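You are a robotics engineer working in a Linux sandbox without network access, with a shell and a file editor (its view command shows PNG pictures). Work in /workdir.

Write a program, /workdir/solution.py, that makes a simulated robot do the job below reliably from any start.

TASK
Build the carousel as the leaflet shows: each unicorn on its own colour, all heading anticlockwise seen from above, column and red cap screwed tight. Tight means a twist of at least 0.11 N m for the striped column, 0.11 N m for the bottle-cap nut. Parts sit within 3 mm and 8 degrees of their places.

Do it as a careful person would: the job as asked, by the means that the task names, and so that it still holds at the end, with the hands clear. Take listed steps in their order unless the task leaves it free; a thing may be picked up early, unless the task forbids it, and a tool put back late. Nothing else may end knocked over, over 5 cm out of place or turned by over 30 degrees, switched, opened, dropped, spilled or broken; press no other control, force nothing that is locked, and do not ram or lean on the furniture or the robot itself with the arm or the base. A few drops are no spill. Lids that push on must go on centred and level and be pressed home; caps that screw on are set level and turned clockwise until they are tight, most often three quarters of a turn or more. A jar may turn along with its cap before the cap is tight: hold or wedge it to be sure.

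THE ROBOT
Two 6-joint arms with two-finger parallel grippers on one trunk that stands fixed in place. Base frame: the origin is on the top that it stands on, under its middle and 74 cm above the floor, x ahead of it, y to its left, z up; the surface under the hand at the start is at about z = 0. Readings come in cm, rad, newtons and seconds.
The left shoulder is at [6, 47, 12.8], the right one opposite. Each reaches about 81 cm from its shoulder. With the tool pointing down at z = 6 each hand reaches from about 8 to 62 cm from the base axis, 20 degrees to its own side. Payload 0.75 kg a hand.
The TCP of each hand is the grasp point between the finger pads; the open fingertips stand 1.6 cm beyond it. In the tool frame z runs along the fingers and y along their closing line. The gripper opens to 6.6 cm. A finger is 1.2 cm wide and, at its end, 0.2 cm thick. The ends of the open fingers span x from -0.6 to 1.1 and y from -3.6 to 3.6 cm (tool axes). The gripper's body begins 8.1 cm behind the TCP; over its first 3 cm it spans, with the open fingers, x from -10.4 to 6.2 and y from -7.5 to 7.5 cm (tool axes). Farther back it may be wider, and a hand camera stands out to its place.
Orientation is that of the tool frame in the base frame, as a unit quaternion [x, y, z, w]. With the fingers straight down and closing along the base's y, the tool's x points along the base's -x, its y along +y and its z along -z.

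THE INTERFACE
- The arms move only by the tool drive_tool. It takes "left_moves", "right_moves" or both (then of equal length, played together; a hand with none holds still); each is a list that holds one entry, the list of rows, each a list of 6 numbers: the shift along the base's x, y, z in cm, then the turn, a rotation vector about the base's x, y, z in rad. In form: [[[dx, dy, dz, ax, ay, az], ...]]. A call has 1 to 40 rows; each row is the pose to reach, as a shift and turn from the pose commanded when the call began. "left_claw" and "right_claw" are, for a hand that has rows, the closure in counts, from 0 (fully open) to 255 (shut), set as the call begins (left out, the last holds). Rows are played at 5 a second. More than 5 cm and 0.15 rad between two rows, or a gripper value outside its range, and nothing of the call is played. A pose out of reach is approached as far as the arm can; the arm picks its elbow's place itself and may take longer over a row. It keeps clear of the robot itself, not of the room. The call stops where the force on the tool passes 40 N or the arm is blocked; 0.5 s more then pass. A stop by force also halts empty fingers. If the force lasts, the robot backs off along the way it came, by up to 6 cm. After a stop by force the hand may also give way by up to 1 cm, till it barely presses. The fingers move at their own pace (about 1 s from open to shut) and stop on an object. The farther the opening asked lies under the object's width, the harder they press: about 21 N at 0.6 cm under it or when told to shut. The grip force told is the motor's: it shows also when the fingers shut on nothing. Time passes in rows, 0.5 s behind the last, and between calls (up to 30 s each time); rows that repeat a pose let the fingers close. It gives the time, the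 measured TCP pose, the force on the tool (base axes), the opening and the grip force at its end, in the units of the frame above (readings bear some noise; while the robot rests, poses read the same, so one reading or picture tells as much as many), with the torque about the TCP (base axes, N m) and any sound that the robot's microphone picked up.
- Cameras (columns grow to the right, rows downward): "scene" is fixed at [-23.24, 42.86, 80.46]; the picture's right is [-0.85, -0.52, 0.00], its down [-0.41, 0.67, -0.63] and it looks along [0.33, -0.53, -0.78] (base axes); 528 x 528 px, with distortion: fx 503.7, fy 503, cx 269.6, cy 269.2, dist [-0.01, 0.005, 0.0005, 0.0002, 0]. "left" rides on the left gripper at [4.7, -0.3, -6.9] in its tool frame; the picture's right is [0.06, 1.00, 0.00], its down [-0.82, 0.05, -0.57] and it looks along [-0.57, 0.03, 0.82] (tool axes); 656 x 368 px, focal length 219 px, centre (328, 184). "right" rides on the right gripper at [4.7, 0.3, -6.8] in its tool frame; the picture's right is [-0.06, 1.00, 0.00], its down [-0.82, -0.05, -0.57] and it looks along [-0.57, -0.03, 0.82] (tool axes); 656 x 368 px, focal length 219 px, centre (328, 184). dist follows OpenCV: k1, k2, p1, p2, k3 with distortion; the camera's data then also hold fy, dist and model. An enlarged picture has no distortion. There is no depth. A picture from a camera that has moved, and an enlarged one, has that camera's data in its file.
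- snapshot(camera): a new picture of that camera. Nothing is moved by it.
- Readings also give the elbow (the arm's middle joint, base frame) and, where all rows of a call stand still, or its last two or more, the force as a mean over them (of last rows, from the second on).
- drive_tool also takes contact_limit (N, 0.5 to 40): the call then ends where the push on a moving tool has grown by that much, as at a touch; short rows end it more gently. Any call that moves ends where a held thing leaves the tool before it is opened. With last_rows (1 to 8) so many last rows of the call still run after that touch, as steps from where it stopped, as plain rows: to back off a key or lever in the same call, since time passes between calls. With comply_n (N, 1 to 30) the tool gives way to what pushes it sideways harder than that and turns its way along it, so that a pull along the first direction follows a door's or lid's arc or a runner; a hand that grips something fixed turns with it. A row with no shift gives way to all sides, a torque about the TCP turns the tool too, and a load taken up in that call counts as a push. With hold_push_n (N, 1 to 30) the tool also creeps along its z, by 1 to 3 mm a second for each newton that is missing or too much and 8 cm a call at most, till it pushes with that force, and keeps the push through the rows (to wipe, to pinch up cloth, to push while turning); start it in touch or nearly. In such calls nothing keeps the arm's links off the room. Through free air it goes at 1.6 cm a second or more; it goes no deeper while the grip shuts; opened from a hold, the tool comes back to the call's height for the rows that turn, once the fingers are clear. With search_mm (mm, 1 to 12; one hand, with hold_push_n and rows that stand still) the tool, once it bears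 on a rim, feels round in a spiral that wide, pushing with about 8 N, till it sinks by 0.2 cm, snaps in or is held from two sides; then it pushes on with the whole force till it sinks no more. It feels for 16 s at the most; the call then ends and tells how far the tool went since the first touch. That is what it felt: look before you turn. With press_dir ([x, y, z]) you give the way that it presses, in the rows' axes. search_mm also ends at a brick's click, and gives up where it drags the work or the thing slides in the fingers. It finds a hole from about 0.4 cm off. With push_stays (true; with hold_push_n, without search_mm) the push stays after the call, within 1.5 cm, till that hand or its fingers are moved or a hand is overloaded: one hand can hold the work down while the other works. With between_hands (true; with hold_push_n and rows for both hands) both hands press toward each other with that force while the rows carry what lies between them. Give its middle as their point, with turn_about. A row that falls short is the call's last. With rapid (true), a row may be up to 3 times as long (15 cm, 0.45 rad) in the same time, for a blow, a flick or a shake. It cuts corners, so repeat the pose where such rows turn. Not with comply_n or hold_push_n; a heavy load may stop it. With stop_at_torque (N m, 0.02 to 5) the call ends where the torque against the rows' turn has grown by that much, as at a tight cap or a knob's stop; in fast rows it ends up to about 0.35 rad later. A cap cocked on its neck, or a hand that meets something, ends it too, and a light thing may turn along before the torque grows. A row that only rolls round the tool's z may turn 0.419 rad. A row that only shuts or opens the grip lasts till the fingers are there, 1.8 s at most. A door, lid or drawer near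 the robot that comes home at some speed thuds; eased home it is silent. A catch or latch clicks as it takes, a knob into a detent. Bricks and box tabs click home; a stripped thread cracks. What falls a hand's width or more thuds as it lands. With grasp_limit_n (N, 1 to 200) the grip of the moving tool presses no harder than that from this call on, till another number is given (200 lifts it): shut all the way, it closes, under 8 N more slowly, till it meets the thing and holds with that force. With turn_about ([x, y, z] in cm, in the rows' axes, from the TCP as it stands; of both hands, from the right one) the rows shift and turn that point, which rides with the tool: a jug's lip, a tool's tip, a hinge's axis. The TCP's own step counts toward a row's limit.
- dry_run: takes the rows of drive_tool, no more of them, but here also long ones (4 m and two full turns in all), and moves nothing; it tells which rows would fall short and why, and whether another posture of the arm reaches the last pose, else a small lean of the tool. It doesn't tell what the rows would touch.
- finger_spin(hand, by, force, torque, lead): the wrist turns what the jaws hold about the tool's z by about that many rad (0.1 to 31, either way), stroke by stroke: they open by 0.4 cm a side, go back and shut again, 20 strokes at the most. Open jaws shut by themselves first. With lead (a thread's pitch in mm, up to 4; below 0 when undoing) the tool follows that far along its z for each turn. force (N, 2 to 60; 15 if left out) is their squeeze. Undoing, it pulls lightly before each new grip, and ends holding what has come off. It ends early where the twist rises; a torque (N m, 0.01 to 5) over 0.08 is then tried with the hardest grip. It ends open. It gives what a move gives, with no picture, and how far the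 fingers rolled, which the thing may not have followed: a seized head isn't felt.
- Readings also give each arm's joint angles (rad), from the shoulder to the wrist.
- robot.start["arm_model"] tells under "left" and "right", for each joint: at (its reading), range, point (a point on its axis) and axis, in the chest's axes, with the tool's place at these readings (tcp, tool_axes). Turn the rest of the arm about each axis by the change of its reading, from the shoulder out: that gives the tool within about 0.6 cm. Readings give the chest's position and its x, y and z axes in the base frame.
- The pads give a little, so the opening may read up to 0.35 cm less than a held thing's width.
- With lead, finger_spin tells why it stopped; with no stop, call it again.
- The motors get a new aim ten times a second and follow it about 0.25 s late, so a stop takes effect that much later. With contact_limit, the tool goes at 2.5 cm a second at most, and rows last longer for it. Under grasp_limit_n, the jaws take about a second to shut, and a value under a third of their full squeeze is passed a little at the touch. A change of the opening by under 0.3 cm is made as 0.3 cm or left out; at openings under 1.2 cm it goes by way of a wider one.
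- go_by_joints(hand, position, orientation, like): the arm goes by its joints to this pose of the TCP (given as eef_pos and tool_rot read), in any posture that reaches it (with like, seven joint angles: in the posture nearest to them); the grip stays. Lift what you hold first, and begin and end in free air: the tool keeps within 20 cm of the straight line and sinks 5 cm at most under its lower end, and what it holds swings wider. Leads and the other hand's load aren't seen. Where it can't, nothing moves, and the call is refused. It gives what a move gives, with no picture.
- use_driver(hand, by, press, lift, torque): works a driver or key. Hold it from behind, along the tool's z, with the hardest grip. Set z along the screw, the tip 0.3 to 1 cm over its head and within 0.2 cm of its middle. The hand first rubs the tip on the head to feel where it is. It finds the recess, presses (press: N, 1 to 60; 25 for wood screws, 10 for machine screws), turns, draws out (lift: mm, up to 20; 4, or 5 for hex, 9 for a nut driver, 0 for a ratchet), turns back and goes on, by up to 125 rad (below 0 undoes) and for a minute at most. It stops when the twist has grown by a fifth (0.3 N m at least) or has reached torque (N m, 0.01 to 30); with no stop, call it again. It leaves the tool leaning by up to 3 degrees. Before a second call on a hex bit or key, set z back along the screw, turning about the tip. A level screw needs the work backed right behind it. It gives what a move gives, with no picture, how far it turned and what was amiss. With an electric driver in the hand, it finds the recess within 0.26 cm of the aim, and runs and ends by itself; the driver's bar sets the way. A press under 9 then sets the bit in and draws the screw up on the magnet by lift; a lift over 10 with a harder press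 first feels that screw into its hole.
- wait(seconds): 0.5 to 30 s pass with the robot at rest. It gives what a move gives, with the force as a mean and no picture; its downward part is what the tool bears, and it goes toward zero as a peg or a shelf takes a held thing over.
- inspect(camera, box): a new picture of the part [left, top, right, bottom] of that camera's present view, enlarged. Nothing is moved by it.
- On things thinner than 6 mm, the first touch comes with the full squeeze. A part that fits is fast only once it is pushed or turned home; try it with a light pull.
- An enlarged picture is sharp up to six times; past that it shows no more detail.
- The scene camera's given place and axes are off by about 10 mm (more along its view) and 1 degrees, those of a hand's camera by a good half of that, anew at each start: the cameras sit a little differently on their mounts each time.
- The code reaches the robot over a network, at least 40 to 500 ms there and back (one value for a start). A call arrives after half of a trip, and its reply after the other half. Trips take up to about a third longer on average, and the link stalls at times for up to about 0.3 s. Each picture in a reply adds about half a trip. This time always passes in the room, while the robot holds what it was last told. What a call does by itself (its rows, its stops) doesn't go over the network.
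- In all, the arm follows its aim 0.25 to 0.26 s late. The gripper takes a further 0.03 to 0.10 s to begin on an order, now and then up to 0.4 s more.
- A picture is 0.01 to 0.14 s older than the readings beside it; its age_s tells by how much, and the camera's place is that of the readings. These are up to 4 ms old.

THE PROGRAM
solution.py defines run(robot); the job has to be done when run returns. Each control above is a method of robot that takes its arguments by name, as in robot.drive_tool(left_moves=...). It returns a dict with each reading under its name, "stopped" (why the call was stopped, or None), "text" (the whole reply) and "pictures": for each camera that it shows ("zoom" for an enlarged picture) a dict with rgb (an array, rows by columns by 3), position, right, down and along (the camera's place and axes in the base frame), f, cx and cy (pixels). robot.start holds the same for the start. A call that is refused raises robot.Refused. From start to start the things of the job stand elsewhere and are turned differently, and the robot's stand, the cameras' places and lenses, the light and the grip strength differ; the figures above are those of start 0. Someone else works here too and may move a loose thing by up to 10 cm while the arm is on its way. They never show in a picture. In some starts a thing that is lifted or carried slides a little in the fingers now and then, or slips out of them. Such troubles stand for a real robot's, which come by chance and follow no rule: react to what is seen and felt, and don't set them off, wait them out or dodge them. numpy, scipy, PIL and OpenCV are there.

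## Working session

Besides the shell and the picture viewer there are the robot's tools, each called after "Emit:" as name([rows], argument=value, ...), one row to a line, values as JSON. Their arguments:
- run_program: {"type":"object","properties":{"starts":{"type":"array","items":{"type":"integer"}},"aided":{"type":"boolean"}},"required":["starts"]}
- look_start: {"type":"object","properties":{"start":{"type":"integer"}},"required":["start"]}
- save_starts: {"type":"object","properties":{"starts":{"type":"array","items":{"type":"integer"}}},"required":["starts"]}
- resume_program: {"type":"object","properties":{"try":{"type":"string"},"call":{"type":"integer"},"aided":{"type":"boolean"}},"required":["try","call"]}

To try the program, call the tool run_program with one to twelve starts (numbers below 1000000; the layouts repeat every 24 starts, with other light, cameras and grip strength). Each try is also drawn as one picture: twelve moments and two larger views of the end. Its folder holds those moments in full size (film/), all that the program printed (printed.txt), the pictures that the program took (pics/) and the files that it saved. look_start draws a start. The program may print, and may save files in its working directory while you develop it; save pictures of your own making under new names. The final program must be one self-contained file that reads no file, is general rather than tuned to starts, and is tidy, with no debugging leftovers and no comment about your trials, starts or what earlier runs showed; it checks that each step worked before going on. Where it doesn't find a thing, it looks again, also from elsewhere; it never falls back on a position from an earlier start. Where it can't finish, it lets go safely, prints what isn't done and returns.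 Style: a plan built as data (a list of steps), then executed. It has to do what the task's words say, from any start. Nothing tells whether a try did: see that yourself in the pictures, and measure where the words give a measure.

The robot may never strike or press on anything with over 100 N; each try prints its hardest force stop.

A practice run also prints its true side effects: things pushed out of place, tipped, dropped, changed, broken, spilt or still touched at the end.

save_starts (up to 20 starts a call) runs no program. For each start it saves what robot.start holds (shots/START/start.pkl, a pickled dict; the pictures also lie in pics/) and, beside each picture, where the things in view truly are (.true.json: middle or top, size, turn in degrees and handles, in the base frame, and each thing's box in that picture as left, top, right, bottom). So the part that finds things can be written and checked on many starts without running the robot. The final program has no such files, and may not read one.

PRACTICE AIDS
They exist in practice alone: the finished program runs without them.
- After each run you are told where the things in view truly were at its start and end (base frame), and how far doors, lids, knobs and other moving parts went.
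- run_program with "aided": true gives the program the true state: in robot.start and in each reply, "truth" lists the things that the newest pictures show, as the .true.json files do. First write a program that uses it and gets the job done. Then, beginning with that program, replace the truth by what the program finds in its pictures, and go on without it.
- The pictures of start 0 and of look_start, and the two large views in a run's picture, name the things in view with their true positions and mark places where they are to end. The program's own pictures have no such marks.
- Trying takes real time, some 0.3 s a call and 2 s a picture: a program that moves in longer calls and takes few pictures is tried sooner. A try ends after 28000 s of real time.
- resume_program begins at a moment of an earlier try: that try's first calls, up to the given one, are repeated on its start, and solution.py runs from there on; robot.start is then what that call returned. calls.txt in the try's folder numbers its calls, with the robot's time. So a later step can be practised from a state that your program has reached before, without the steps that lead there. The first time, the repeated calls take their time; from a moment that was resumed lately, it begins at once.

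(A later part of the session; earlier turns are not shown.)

```bash
cd /workdir/s; ls -la; wc -l *.py; cat a_geo.py
```

```text
total 156
drwxr-xr-x  2 agent agent  4096 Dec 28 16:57 .
drwxr-xr-x 10 agent agent  4096 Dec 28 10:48 ..
-rw-r--r--  1 agent agent  2294 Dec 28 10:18 a_geo.py
-rw-r--r--  1 agent agent 11661 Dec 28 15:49 b_vis.py
-rw-r--r--  1 agent agent 15562 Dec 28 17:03 c_parts.py
-rw-r--r--  1 agent agent 16639 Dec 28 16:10 d_arm.py
-rw-r--r--  1 agent agent  5302 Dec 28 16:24 dev.py
-rw-r--r--  1 agent agent 12307 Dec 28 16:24 e_cell.py
-rw-r--r--  1 agent agent  3477 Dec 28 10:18 exp1.py
-rw-r--r--  1 agent agent   914 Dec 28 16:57 exp10.py
-rw-r--r--  1 agent agent  1113 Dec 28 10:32 exp2.py
-rw-r--r--  1 agent agent   572 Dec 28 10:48 exp3.py
-rw-r--r--  1 agent agent  1104 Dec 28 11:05 exp4.py
-rw-r--r--  1 agent agent  1004 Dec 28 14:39 exp5.py
-rw-r--r--  1 agent agent   869 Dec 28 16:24 exp6.py
-rw-r--r--  1 agent agent  1163 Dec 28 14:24 exp7.py
-rw-r--r--  1 agent agent  1333 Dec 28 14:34 exp8.py
-rw-r--r--  1 agent agent   996 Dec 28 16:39 exp9.py
-rw-r--r--  1 agent agent 11381 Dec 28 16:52 f_job.py
-rwxr-xr-x  1 agent agent   100 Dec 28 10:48 mk.sh
-rw-r--r--  1 agent agent 12034 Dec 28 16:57 res.py
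-rwxr-xr-x  1 agent agent   318 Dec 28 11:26 res.sh
   99 a_geo.py
  231 b_vis.py
  301 c_parts.py
  330 d_arm.py
  107 dev.py
  227 e_cell.py
   61 exp1.py
   21 exp10.py
   23 exp2.py
   14 exp3.py
   29 exp4.py
   28 exp5.py
   21 exp6.py
   24 exp7.py
   28 exp8.py
   26 exp9.py
  233 f_job.py
    1 res.py
 1804 total
"""Builds the unicorn carousel: spacer, deck, column, five unicorns, canopy and cap. Lengths are in cm."""
import copy
from functools import lru_cache

import cv2
import numpy as np
from scipy.optimize import least_squares
from scipy.spatial import cKDTree
from scipy.spatial.transform import Rotation


class Trouble(Exception):
    """A step did not go as it should."""


# ---------------------------------------------------------------- geometry

UP = np.array([0., 0., 1.])


def norm(v):
    return np.linalg.norm(v, axis=-1)


def unit(v):
    v = np.asarray(v, float)
    return v / np.maximum(norm(v), 1e-9)[..., None]


def ramp(x, a, b):
    return np.clip((x - a) / (b - a), 0, 1)


def wrap(angle):
    return (angle + np.pi) % (2 * np.pi) - np.pi


def pose(place=(0, 0, 0), turn=(0, 0, 0)):
    """A 4 x 4 pose from a place and a rotation vector or matrix."""
    T, turn = np.eye(4), np.array(turn, float)
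    T[:3, :3] = turn if turn.ndim == 2 else cv2.Rodrigues(turn)[0]
    T[:3, 3] = place
    return T


def inv(T):
    return pose(-T[:3, 3] @ T[:3, :3], T[:3, :3].T)


def moved(T, X):
    return np.asarray(X, float) @ T[:3, :3].T + T[:3, 3]


def rotvec(T):
    return Rotation.from_matrix(T[:3, :3]).as_rotvec()


def gap_to(A, B):
    """The shift and the turn that lead from pose A to pose B."""
    return np.r_[B[:3, 3] - A[:3, 3], rotvec(B @ inv(A))]


def shifted(T, by):
    return pose(by) @ T


def raised(T, height):
    return shifted(T, height * UP)


def between(A, B, share):
    gap = gap_to(A, B) * share
    return pose(A[:3, 3] + gap[:3], pose(turn=gap[3:])[:3, :3] @ A[:3, :3])


def yawed(degrees, place=(0, 0, 0)):
    return pose(place, np.radians(degrees) * UP)


def yaw_of(T):
    return np.degrees(np.arctan2(T[1, 0] - T[0, 1], T[0, 0] + T[1, 1]))


def tilt_of(T):
    return np.degrees(np.arccos(np.clip(T[2, 2], -1, 1)))


def hand_pose(place, yaw, pitch=0):
    """Fingers down, the camera looking toward yaw, and the fingertips swung that way by pitch (degrees)."""
    return yawed(yaw, place) @ pose(turn=(0, np.radians(180 - pitch), 0))


def ring(n, start=0, end=2 * np.pi):
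    a = start + (end - start) * (np.arange(n) + .5) / n
    return np.c_[np.cos(a), np.sin(a), 0 * a]


def bearing(degrees):
    return yawed(degrees)[:3, 0]
```

```bash
cd /workdir/s; cat b_vis.py
```

```text
# ---------------------------------------------------------------- pictures

# Middle and half width of the hue (degrees), least and most saturation there, and its fall for each degree more.
PAINTS = {'wood': (39, 15, .26, .56, .014), 'yellow': (54, 12, .47, 1, .014), 'gold': (36, 3, .7, 1, 0),
          'green': (132, 22, .24, 1, 0), 'blue': (202, 14, .26, 1, 0), 'purple': (285, 23, .21, 1, 0),
          'pink': (337, 17, .2, .56, 0), 'red': (3, 9, .56, 1, 0)}


def likeness(rgb, paints):
    """How well colours fit any of the named paints, from 0 to 1. A leading '!' asks for none of them."""
    if paints == 'any':
        return np.ones(rgb.shape[:-1], np.float32)
    hsv = cv2.cvtColor(np.ascontiguousarray(rgb, np.float32).reshape(-1, 1, 3), cv2.COLOR_RGB2HSV)
    h, s, v = np.moveaxis(hsv.reshape(rgb.shape), -1, 0)
    best = np.zeros_like(h)
    for name in paints.lstrip('!').split():
        if name == 'grey':
            match = ramp(s, .32, .18)
        elif name == 'white':
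            match = ramp(s, .32, .18) * ramp(v, 50, 80)
        elif name == 'lit':
            match = ramp(v, 55, 75)
        elif name == 'black':
            match = ramp(v, 135, 95) * ramp(s * v, 45, 25)
        else:
            hue, half, least, most, fall = PAINTS[name]
            off = (h - hue + 180) % 360 - 180
            match = (ramp(np.abs(off), half + 5, half) * ramp(v, 12, 28)
                     * ramp(s + fall * off, least - .08, least + .02) * ramp(s + fall * off, most + .1, most))
        best = np.maximum(best, match)
    return 1 - best if paints[0] == '!' else best


class View:
    """A picture, its camera's pose, and a mask of what is covered in it."""

    def __init__(self, picture):
        self.image = picture['rgb'].astype(np.float32)
        self.focal, self.centre = picture['f'], np.array([picture['cx'], picture['cy']]) - .5
        axes = Rotation.from_matrix(np.c_[picture['right'], picture['down'], picture['along']])
        self.T = pose(picture['position'], axes.as_matrix())
        self.covered = np.zeros(self.image.shape[:2], np.uint8)
        self.maps = {}

    def moved(self, T):
        other = copy.copy(self)
        other.T, other.covered = T @ self.T, self.covered.copy()
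        return other

    def halved(self):
        if 'half' not in self.maps:
            self.maps['half'] = cv2.pyrDown(self.image), {}
        other = copy.copy(self)
        (other.image, other.maps), other.covered = self.maps['half'], self.covered[::2, ::2]
        other.focal, other.centre = self.focal / 2, self.centre / 2
        return other

    def eye(self, T):
        """The camera's place in the frame T."""
        return moved(inv(T), self.T[:3, 3])

    def project(self, X):
        d = moved(inv(self.T), X)
        return self.centre + self.focal * d[..., :2] / np.maximum(d[..., 2:], .02)

    def cover(self, points):
        """Masks the convex body that these points span."""
        points = points[moved(inv(self.T), points)[:, 2] > .3]
        if len(points) > 2:
            hull = cv2.convexHull(np.round(self.project(points)).clip(-30000, 30000).astype(np.int32))
            cv2.fillConvexPoly(self.covered, hull, 1)
            cv2.polylines(self.covered, [hull], True, 1, 5)

    def pixels(self, uv):
        height, width = self.covered.shape
        return (uv[..., 1] + .5).clip(0, height - 1).astype(int), (uv[..., 0] + .5).clip(0, width - 1).astype(int)

    def sees(self, uv, margin=2):
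        inside = (uv > margin) & (uv < np.array(self.covered.shape[::-1]) - 1 - margin)
        return inside[..., 0] & inside[..., 1] & (self.covered[self.pixels(uv)] == 0)

    def sample(self, uv):
        return cv2.remap(self.image, uv.astype(np.float32), None, cv2.INTER_CUBIC,
                         borderMode=cv2.BORDER_REPLICATE).clip(0, 255)

    def paint(self, paints, spread=0):
        """The likeness of each pixel to these paints, at its best within so many pixels."""
        if (paints, spread) not in self.maps:
            if spread:
                found = cv2.dilate(cv2.blur(self.paint(paints), (2, 2)), np.ones((2 * spread + 1,) * 2, np.uint8))
            elif paints[0] == '!':
                found = 1 - self.paint(paints[1:])
            elif paints == 'hole':
                value = cv2.GaussianBlur(self.image.max(2), (0, 0), .6)
                around = cv2.morphologyEx(value, cv2.MORPH_CLOSE, np.ones((int(self.focal / 9) | 1,) * 2, np.uint8))
                found = ramp(value / (around + 1), .8, .5)
            else:
                found = likeness(self.image, paints)
            self.maps[paints, spread] = found
        return self.maps[paints, spread]


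class Edge:
    """Points of an outline, the step from each to the next, the way out of it, and the paints on its two sides."""

    def __init__(self, X, along, out, inside='any', outside='any', shown=True, weight=1., darker=0):
        self.X, self.along, self.out = X, np.broadcast_to(along, X.shape), np.broadcast_to(out, X.shape)
        self.kind = inside, outside, weight, darker
        self.shown = np.ones(len(X), bool) & shown

    def moved(self, T):
        return Edge(moved(T, self.X), self.along @ T[:3, :3].T, self.out @ T[:3, :3].T, *self.kind[:2], self.shown, *self.kind[2:])

    def facing(self, eye, sign=1, least=0.):
        self.shown &= sign * (unit(eye - self.X) * self.out).sum(1) > least
        return self


def merged(edges):
    """The shown points of these edges, as one edge of each kind."""
    return [Edge(*(np.concatenate([getattr(edge, name)[edge.shown] for edge in edges if edge.kind == kind])
                   for name in ('X', 'along', 'out')), *kind[:2], True, *kind[2:])
            for kind in dict.fromkeys(edge.kind for edge in edges)]


def circle(radius, z, n, *paints, arc=(0, 2 * np.pi), **more):
    u = ring(n, *arc)
    return Edge(u * radius + z * UP, np.cross(UP, u) * radius * (arc[1] - arc[0]) / n, u, *paints, **more)


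def line(a, b, n, out, *paints, **more):
    a, b = np.asarray(a, float), np.asarray(b, float)
    return Edge(a + np.outer((np.arange(n) + .5) / n, b - a), (b - a) / n, np.asarray(out, float), *paints, **more)


def flanks(radius, low, high, eye, n, *paints, **more):
    """The two sides of an upright cylinder, as the eye sees them."""
    distance = max(norm(eye[:2]), 1e-6)
    spread = np.arccos(min(radius / distance, 1))
    ways = [bearing(np.degrees(np.arctan2(eye[1], eye[0]) + sign * spread)) for sign in (-1, 1)]
    return [line(u * radius + low * UP, u * radius + high * UP, n, u, *paints, shown=distance > 1.3 * radius, **more)
            for u in ways]


def rounded_rim(radius, z, rounding, eye, n, *paints, **more):
    """The upper rim of a cylinder with a rounded edge, where it is a silhouette."""
    u = ring(n)
    core = u * (radius - rounding) + (z - rounding) * UP
    outward, upward = ((eye - core) * u).sum(1), eye[2] - core[:, 2]
    slope = np.arctan2(upward, outward) - np.arccos(np.minimum(rounding / np.hypot(outward, upward), 1))
    normal = u * np.cos(slope)[:, None] + np.outer(np.sin(slope), UP)
    return Edge(core + rounding * normal, np.cross(UP, u) * radius * 2 * np.pi / n, normal, *paints,
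                shown=(slope > 0) & (slope < np.pi / 2), **more)


def find_edges(view, edges, T, reach):
    """Seeks the picture's edge across each outline point, up to reach pixels away.

    Gives the points, their finds, normals and weights, and the weight of all that was sought."""
    across = np.arange(-int(reach) - 4, int(reach) + 4.1, .5)
    found, sought = [(np.zeros((0, 3)), np.zeros((0, 2)), np.zeros((0, 2)), np.zeros(0))], 0.
    for edge in merged(edges):
        inside, outside, weight, darker = edge.kind
        uv = view.project(moved(T, edge.X))
        use = view.sees(uv, 3)
        if not use.any():
            continue
        X, uv = edge.X[use], uv[use]
        tangent = view.project(moved(T, X + .1 * edge.along[use])) - uv
        weight, tangent = weight * np.minimum(norm(tangent) / .3, 1), unit(tangent)
        normal = tangent[:, ::-1] * [1, -1]
        normal[((view.project(moved(T, X + .01 * edge.out[use])) - uv) * normal).sum(1) < 0] *= -1
        spots = uv[:, None] + across[:, None] * normal[:, None]
        profile = sum(view.sample(spots + k * tangent[:, None]) for k in (-1, 0, 1)) / 3
        change = np.roll(profile, -2, 1) - np.roll(profile, 2, 1)
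        light = change.mean(2)
        strength = np.sqrt(light ** 2 + 2 * ((change - light[..., None]) ** 2).sum(2))
        score = np.sqrt(ramp(strength / (profile.mean(2) + 30), .03, .25))
        score *= np.roll(likeness(profile, inside), 4, 1) * np.roll(likeness(profile, outside), -4, 1)
        score *= (strength >= np.roll(strength, 1, 1)) & (strength >= np.roll(strength, -1, 1))
        score *= (darker * light >= 0) & (np.abs(across) <= reach) & view.sees(spots)
        row, best = np.arange(len(X)), np.argmax(score * np.exp(-.7 * (across / reach) ** 2), 1).clip(1, len(across) - 2)
        before, peak, after = (strength[row, best + k] for k in (-1, 0, 1))
        offset = across[best] + np.clip(.25 * (before - after) / np.minimum(before - 2 * peak + after, -1e-3), -.25, .25)
        good = score[row, best] > .2
        sought += weight.sum()
        found.append((X[good], (uv + offset[:, None] * normal)[good], normal[good], (weight * score[row, best])[good]))
    return [np.concatenate(column) for column in zip(*found)], sought


class Fit:
    """The pose within reach of a guess that puts an outline on the pictures' edges.

    slack is the spread of the guess along and about its own axes (cm, rad). share tells how much of the visible
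    outline lies on edges, and support how much outline that is."""

    def __init__(self, views, outline, guess, slack, reach=.6):
        prior = np.diag(1 / np.r_[np.broadcast_to(slack[0], 3), np.broadcast_to(slack[1], 3)] ** 2)
        T, rounds_left = guess, 2
        while rounds_left:
            finds, widest = [], 0
            for view in views:
                edges = outline(view.eye(T))
                pixels = reach * view.focal / np.median(norm(np.concatenate([edge.X for edge in edges]) - view.eye(T)))
                widest = max(widest, pixels)
                while pixels > 9:
                    view, pixels = view.halved(), pixels / 2
                finds.append((view, max(pixels, 2.5), *find_edges(view, edges, T, max(pixels, 2.5))))
            for turn in range(4):
                off = inv(guess) @ T
                H, b, self.support = prior.copy(), -prior @ np.r_[off[:3, 3], rotvec(off)], 0.
                for view, pixels, (X, uv, normal, weight), _ in finds:
                    seen, scale = inv(view.T) @ T, max(.5, pixels / (1 + 1.3 * turn))
                    d = moved(seen, X)
                    miss = ((uv - view.project(moved(T, X))) * normal).sum(1)
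                    G = np.c_[normal, -(normal * d[:, :2]).sum(1) / d[:, 2]] * (view.focal / d[:, 2:]) @ seen[:3, :3]
                    J = np.c_[G, np.cross(X, G)]
                    w = weight / (1 + (miss / scale) ** 2) ** 2 / (2 * scale) ** 2
                    H += J.T @ (J * w[:, None])
                    b += J.T @ (w * miss)
                    self.support += weight[np.abs(miss) < 1.2].sum()
                step = np.linalg.solve(H, b)
                T = T @ pose(step[:3], step[3:])
            rounds_left -= widest < 4
            reach *= .6
        self.T, self.spread = T, np.sqrt(np.diag(np.linalg.inv(H)))
        self.sought = sum(find[3] for find in finds)
        self.share = self.support / max(self.sought, 1)
        self.merit = self.support * self.share
```

```bash
cd /workdir/s; cat c_parts.py
```

```text
# ---------------------------------------------------------------- the parts
# Each has its origin in the middle of its underside. level is where that lies in the finished carousel.

COLOURS = ['pink', 'yellow', 'green', 'blue', 'purple']  # the deck's fields, anticlockwise
STUD = .39
SQUASH = .7  # how much thinner a unicorn looks between the fingers
OWN_SHRINK = .12  # keeps a part from hiding its own outline
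FLOOR, SLOT_RADIUS, SLOT_TOP = .44, 5.605, 1.61  # on the deck


def rings(n, *sizes):
    return np.concatenate([ring(n) * radius + z * UP for radius, z in sizes])


def stud_outline(low, top, eye):
    end = circle(.29, top, 16, '!wood').facing(eye, -1, .2)
    return flanks(STUD, low + .3, top - .2, eye, 20, '!wood') + [end]


def bore_outline(top):
    return [circle(.44, top - .11, 20, darker=1), circle(.56, top, 20, 'wood', 'wood', weight=.3)]


class Part:
    """A round part made of upright cylinders: radius, bottom, top, and the place of the axis if it is off the middle."""
    name, solids, level, turns, lean = '', [], 0., [0], .03
    thread = 0.  # how far it screws down
    asides = [0]  # how far to the side the hand goes for a look at it
    width, hold, pitches = 0., (0, 0, 0), [0]  # between the pads; the pad's point that meets the axis, and how high

    def __init__(self):
        self.T, self.held = None, False
        self.cylinders = [(solid + (0, 0))[:5] for solid in self.solids]
        self.skin = np.concatenate([ring(int(7 + 4 * r)) * r + [x, y, z] for r, low, high, x, y in self.cylinders
                                    for z in np.linspace(low, high, int((high - low) / (1 + r / 2)) + 2)])

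    @property
    def size(self):
        return np.ptp(self.skin, axis=0).max()

    @property
    def slack(self):
        """How far off a guess of its turn may be, about each of its axes."""
        return np.array([self.lean, self.lean, .3 if len(self.turns) > 1 else .001])

    @property
    def place(self):
        return self.T[:3, 3]

    def frame(self, margin=1.):
        """Points around the part, for a picture to take in."""
        return moved(self.T, self.skin + margin * np.sign(self.skin - self.skin.mean(0)))

    def grasp(self, yaw, pitch=0):
        """A tool pose, in the part's frame, for taking it."""
        x, z, height = self.hold
        return hand_pose(height * UP, yaw, pitch) @ pose((-x, 0, -z))

    def grasps(self):
        return [self.grasp(yaw, pitch) for pitch in self.pitches for yaw in range(0, 360, 15)]

    def distance(self, X):
        """How far points lie outside the part."""
        sides = np.array([(norm(X[:, :2] - [x, y]) - r, np.maximum(low - X[:, 2], X[:, 2] - high))
                          for r, low, high, x, y in self.cylinders])
        return (np.linalg.norm(sides.clip(0), axis=1) + sides.max(1).clip(None, 0)).min(0)

    def hides(self, X, eye, shrink=0.):
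        """Whether the part stands between points and the eye."""
        way, hidden = eye - X, np.zeros(len(X), bool)
        rise = np.where(np.abs(way[:, 2]) < 1e-6, 1e-6, way[:, 2])
        for r, low, high, x, y in self.cylinders:
            enter, leave = np.sort([(low + shrink - X[:, 2]) / rise, (high - shrink - X[:, 2]) / rise], axis=0).clip(0, 1)
            off = X[:, :2] - [x, y]
            nearest = np.clip(-(off * way[:, :2]).sum(1) / (norm(way[:, :2]) ** 2 + 1e-9), enter, leave)
            hidden |= (leave > enter) & (norm(off + way[:, :2] * nearest[:, None]) < r - shrink)
        return hidden

    def outline(self, eye):
        edges = merged(self.edges(eye))
        hidden = self.hides(np.concatenate([edge.X for edge in edges]), eye, OWN_SHRINK)
        for edge, gone in zip(edges, np.split(hidden, np.cumsum([len(edge.X) for edge in edges]))):
            edge.shown &= ~gone
        return edges


class Base(Part):
    name, solids = 'base', [(8, 0, 1.8), (7.7, 1.8, 2.2), (7.18, 2.2, 2.7), (6.9, 2.7, 3.03), (STUD + .15, 3.03, 7.6)]
    spots = [(rings(6, (3, 3), (6, 3)), 'wood', 1), (rings(16, (7.4, 2.2)), 'wood', 1), (rings(20, (9.2, 1.5)), '!wood', .85)]

    def edges(self, eye):
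        upper = rounded_rim(7.18, 3.03, .44, eye, 90, 'wood', '!wood')
        behind = upper.X + (upper.X - eye) * ((upper.X[:, 2] - 2.1) / (eye[2] - upper.X[:, 2]))[:, None]
        upper.shown &= norm(behind[:, :2]) > 8
        return [rounded_rim(8, 2.2, .445, eye, 90, 'wood', '!wood'), upper,
                circle(7.18, 2.2, 70, 'wood', 'wood', weight=.3).facing(eye, 1, .3),
                circle(STUD, 3.03, 12, '!wood', 'wood', weight=.5).facing(eye)] + stud_outline(3.03, 7.6, eye)

    def outline(self, eye):
        edges = self.edges(eye)
        for edge in edges[:3]:
            edge.shown &= ~self.hides(edge.X, eye, OWN_SHRINK)
        return edges


class Spacer(Part):
    name, solids, level, lean = 'spacer', [(1.3, 0, 1.4)], 3.03, .3
    width, hold, pitches = 2.6, (.35, 1, .95), [0, 15, 30]
    spots = [(rings(6, (.2, 1.25)), 'hole', .9), (rings(10, (.95, 1.4)), 'wood', 1), (rings(10, (.95, 1.4)), '!hole', .9)]

    def edges(self, eye):
        return [circle(1.3, 1.4, 50, 'wood'), circle(1.3, 0, 50, 'wood', weight=.4).facing(eye, 1, .1),
                *flanks(1.3, .1, 1.3, eye, 8, 'wood'), *bore_outline(1.4)]


class Deck(Part):
    name, level, turns = 'deck', 4.43, range(0, 360, 15)
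    width, hold, pitches = 2.8, (.35, 1, 1.45), [0, 15]
    solids = [(7, 0, FLOOR), (1.4, FLOOR, 2)] + [
        (.56, FLOOR, SLOT_TOP, *moved(yawed(72 * k), [SLOT_RADIUS, y, 0])[:2]) for k in range(5) for y in (-.35, .35)]
    spots = [(np.array([r * bearing(72 * k + a) + FLOOR * UP for r in (2.8, 5.9) for a in (-22, 22)]), colour, 1)
             for k, colour in enumerate(COLOURS)]

    @staticmethod
    def slot(colour):
        """Where the unicorn of that colour stands on the deck."""
        return yawed(72 * COLOURS.index(colour)) @ yawed(90, (SLOT_RADIUS, 0, .4))

    def edges(self, eye):
        edges = [circle(7, FLOOR, 70, 'white', '!white', weight=.3).facing(eye, -1),
                 circle(7, 0, 70, 'grey', weight=.3).facing(eye, 1, .3), circle(1.4, 2, 40, 'wood'), *bore_outline(2)]
        half = np.pi / 5 - .037
        for k, colour in enumerate(COLOURS):
            middle, u, v = 2 * np.pi * k / 5, bearing(72 * k), bearing(72 * k + 90)
            mouth = u * SLOT_RADIUS + SLOT_TOP * UP
            edges.append(circle(6.8, FLOOR, 20, colour, '!' + colour, arc=(middle - .93 * half, middle + .93 * half)))
            for sign in (-1, 1):
                spoke = bearing(np.degrees(middle + sign * half))
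                edges.append(line(2 * spoke + FLOOR * UP, 6.5 * spoke + FLOOR * UP, 14, sign * np.cross(UP, spoke),
                                  colour, '!' + colour))
                for out, along, n in ((.172 * u, .38 * v, 8), (.476 * v, .12 * u, 3)):
                    side = mouth + sign * out
                    edges.append(line(side - along, side + along, n, sign * unit(out), 'any', colour, darker=1))
                for out, along, n in ((.495 * u, .7 * v, 10), (.8 * v, .42 * u, 6)):
                    side = mouth + sign * out
                    edges.append(line(side - along, side + along, n, sign * unit(out), colour, colour,
                                      darker=-1).facing(eye, 1, .2))
        return edges


class Column(Part):
    name, solids, level = 'column', [(1.25, 0, 8.5), (STUD, 8.5, 12.4)], 6.43
    width, hold, thread = 2.5, (.25, 0, 7), .57
    side = np.outer(np.linspace(.8, 6.5, 13), UP)
    spots = [(side, 'purple', .6), (side, '!purple', .3), (rings(8, (.9, 8.5)), 'wood', .9),
             (rings(10, (2.4, 8.5)), '!purple', .85)]

    def edges(self, eye):
        return [circle(1.235, 8.5, 40, 'wood'), circle(1.235, 0, 40, 'wood', weight=.5).facing(eye, 1, .05),
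                *flanks(1.255, .6, 8, eye, 40, 'purple white'), *stud_outline(8.5, 12.4, eye)]


class Canopy(Part):
    name, level = 'canopy', 13.
    width, hold, pitches = 2.7, (.35, 1, 4.15), [15, 25]
    solids = [(7.2, 0, .96), (5.2, .96, 1.7), (3.2, 1.7, 2.5), (1.348, 2.5, 4.8)]
    roof = np.r_[rings(17, (3.5, 2.4)), rings(23, (6.3, 1.3))]
    spots = [(roof, 'pink', .6), (roof, '!pink', .35), (roof, 'pink white', 1), (rings(6, (.95, 4.8)), 'wood', .9),
             (rings(14, (8.3, .5)), '!pink', 1)]

    def edges(self, eye):
        return [circle(7.2, .96, 120, 'pink white', '!pink'), circle(1.348, 4.8, 40, 'wood'),
                circle(1.348, 3.19, 30, 'wood', 'pink white', weight=.5).facing(eye),
                *flanks(1.348, 3.4, 4.7, eye, 6, 'wood', '!wood'), *bore_outline(4.8)]


class Cap(Part):
    name, solids, level, lean = 'cap', [(1.5, 0, 1.4)], 17.8, .3
    width, hold, pitches = 3, (.3, 1, .95), [0, 15, 30]
    spots = [(rings(4, (.4, 1.4), (1.1, 1.4)), 'red', 1), (rings(10, (2.6, .7)), '!red', .9)]

    def edges(self, eye):
        return [rounded_rim(1.47, 1.4, .1, eye, 50, 'red', '!red'), circle(1.5, 0, 50, 'red', '!red').facing(eye),
                *flanks(1.5, .1, 1.2, eye, 8, 'red', '!red')]


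class Unicorn(Part):
    """A flat figure on a stick, heading along its x."""
    turns, width, hold, asides = range(0, 360, 15), .35, (.35, .8, 4.1), [4.5, -4.5]
    # Runs of its rim: paint, half the thickness, corners (x, z).
    rim = [('wood', .15, [(-.45, 3.3), (-.45, .12), (-.33, 0), (.33, 0), (.45, .12)]),
           ('coat', .2, [(.45, 3.3), (.71, 2.29), (.89, 2.2), (1.08, 2.29), (1.05, 3.31), (1.45, 3.17), (1.4, 2.41),
                          (1.58, 2.29), (1.78, 2.39), (1.88, 3.49), (1.42, 3.82), (1.49, 4.14), (1.43, 4.83), (1.6, 5.13),
                          (2.2, 4.94), (2.41, 5.1), (2.39, 5.45)]),
           ('gold', .13, [(1.73, 5.98), (2.05, 7.08)]),
           ('coat', .2, [(1.49, 6.08), (1.15, 6.09), (.94, 6.53)]),
           ('white', .16, [(.93, 6.18), (.72, 6.05)]),
           ('coat', .2, [(-.02, 4.88), (-1.15, 4.85)]),
           ('white', .16, [(-1.41, 4.69), (-2.18, 4.59), (-2.39, 4.32), (-2.27, 3.32), (-2.14, 3.34), (-1.86, 4.08)]),
           ('coat', .2, [(-1.68, 4.16), (-1.65, 3.87), (-1.57, 3.65), (-2.14, 2.36), (-2.01, 2.18), (-1.77, 2.22),
                          (-1.02, 3.31)])]
    solids = [(.45, 0, 3.3), (.8, 2.2, 4.8, -1.6, 0), (.8, 3.3, 5.5), (.8, 2.2, 7.1, 1.6, 0)]

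    def __init__(self, colour):
        super().__init__()
        self.colour, self.name = colour, f'{colour} unicorn'
        self.corners = np.array([(x, 0, z) for _, _, run in self.rim for x, z in run])
        self.sides = [(colour if paint == 'coat' else paint, half) for paint, half, run in self.rim for _ in run]
        self.skin = np.concatenate([self.corners + [0, y, 0] for y in (-.2, .2)])
        figure = np.ones((500, 500), np.uint8)
        cv2.fillPoly(figure, [np.round(self.corners[:, ::2] * 40 + [250, 100]).astype(np.int32)], 0)
        self.outside = (cv2.distanceTransform(figure, cv2.DIST_L2, 5) - cv2.distanceTransform(1 - figure, cv2.DIST_L2, 5)) / 40
        body = [(-1.3, 4.2), (-.9, 3.7), (0, 3.6), (.9, 3.8), (1, 4.5), (1.2, 5.3), (1.9, 5.4), (-1.8, 2.6), (1.6, 2.9)]
        self.spots = [(np.array([(x, 0, z) for x, z in body]), colour, 1),
                      (np.array([(x, y, 6) for x in (-1.5, 0) for y in (-1.3, 1.3)] + [(-3.4, 0, 4), (3.4, 0, 4)]),
                       '!' + colour, .7),
                      (np.array([(1.7, 0, 6.2), (1.85, 0, 6.6)]), 'gold', .8)]

    def grasps(self):
        return [self.grasp(yaw, pitch) for yaw in (0, 180) for pitch in (-27, 27)]

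    def off_rim(self, X):
        cell = X[..., ::2] * 40 + [250, 100]
        within = cell.clip(0, 499)
        return self.outside[within[..., 1].astype(int), within[..., 0].astype(int)] + norm(cell - within) / 40

    def distance(self, X):
        return np.hypot(self.off_rim(X).clip(0), (np.abs(X[:, 1]) - .2).clip(0))

    def hides(self, X, eye, shrink=0.):
        way = unit(eye - X)
        drift = np.where(np.abs(way[:, 1]) < 1e-4, 1e-4, way[:, 1])
        half = np.abs(X[:, 1]) - .005 if shrink == OWN_SHRINK else .2
        enter, leave = np.sort([(-half - X[:, 1]) / drift, (half - X[:, 1]) / drift], axis=0).clip(0, norm(X) + 7)
        rays = X + way * np.linspace(enter, leave, 24)[..., None]
        return (leave > enter) & (self.off_rim(rays) < .05 - shrink).any(0)

    def edges(self, eye):
        near = np.array([0, np.sign(eye[1]) or 1, 0])
        ends = np.roll(self.corners, -1, 0)
        outs = unit(np.cross([0, 1, 0], ends - self.corners))
        seen = ((eye - self.corners) * outs).sum(1) > 0
        edges = []
        for k, (a, b, out, (paint, half)) in enumerate(zip(self.corners, ends, outs, self.sides)):
            half *= SQUASH if self.held else 1
            paints = (paint, 'any' if paint in ('wood', 'white') else '!' + paint)
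            a, b, n = .95 * a + .05 * b, .05 * a + .95 * b, int(norm(b - a) / .12) + 2
            if seen[k]:
                edges.append(line(a - half * near, b - half * near, n, -near, *paints))
            if seen[k] != (abs(eye[1]) > half):
                edges.append(line(a + half * near, b + half * near, n, near if seen[k] else out, *paints))
            corner, before = self.corners[k], self.sides[k - 1][0]
            if seen[k] and seen[k - 1] and before != paint:
                edges.append(line(corner - .08 * near, corner + .08 * near, 3, unit(a - b), paint, before))
        return edges


class Trunk(Part):
    name, solids = 'trunk', [(5.7, 0, 8), (3.3, 8, 56), (9, 0, 16, 4, 47), (9, 0, 16, 4, -47)]


# ---------------------------------------------------------------- finding parts

def paint_scores(views, part, places, turn):
    """How much the pictures look like the part at each of these places, from 0 to 1."""
    total, count = np.zeros(len(places)), np.zeros(len(places))
    for view in views:
        score, shown = np.ones(len(places)), []
        spread = int(round(.2 * view.focal / max(view.T[2, 3], 12)))
        for points, paint, expected in part.spots:
            uv, wanted = view.project(places[:, None] + moved(turn, points)), paint[0] != '!'
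            sees, match = view.sees(uv), view.paint(paint, spread * wanted)[view.pixels(uv)]
            score *= np.minimum((match * sees).sum(1) / np.maximum(sees.sum(1), 1) / expected, 1.05)
            shown.append(sees.mean(1))
        weight = (np.min(shown, axis=0) > .3) * np.mean(shown, axis=0) ** 2
        total += score * weight
        count += weight
    return total / (count + .4)


def candidates(views, part, low, high, others=(), most=3):
    """The likeliest upright poses of a part between two corners and clear of other parts, best first, with scores."""
    step = np.clip(part.size / 14, .3, 1.)
    places = np.stack(np.meshgrid(*[np.arange(a, b + .01, step) for a, b in zip(low, high)]), -1).reshape(-1, 3)
    points, paint, _ = part.spots[0]
    if part.size < 13:
        middle = places + points.mean(0) * UP
        places = places[sum(view.paint(paint, 6)[view.pixels(view.project(middle))] for view in views) > .3]
    for other in others:
        places = places[other.distance(moved(inv(other.T), places + .3 * UP)) > .8]
    if not len(places):
        return []
    scores = np.array([paint_scores(views, part, places, yawed(turn)) for turn in part.turns])
    found = []
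    while len(found) < most and scores.max() > .08:
        turn, k = np.unravel_index(scores.argmax(), scores.shape)
        found.append((scores[turn, k], yawed(part.turns[turn], places[k])))
        scores[:, norm(places - places[k]) < part.size / 2] = 0
    return found
```

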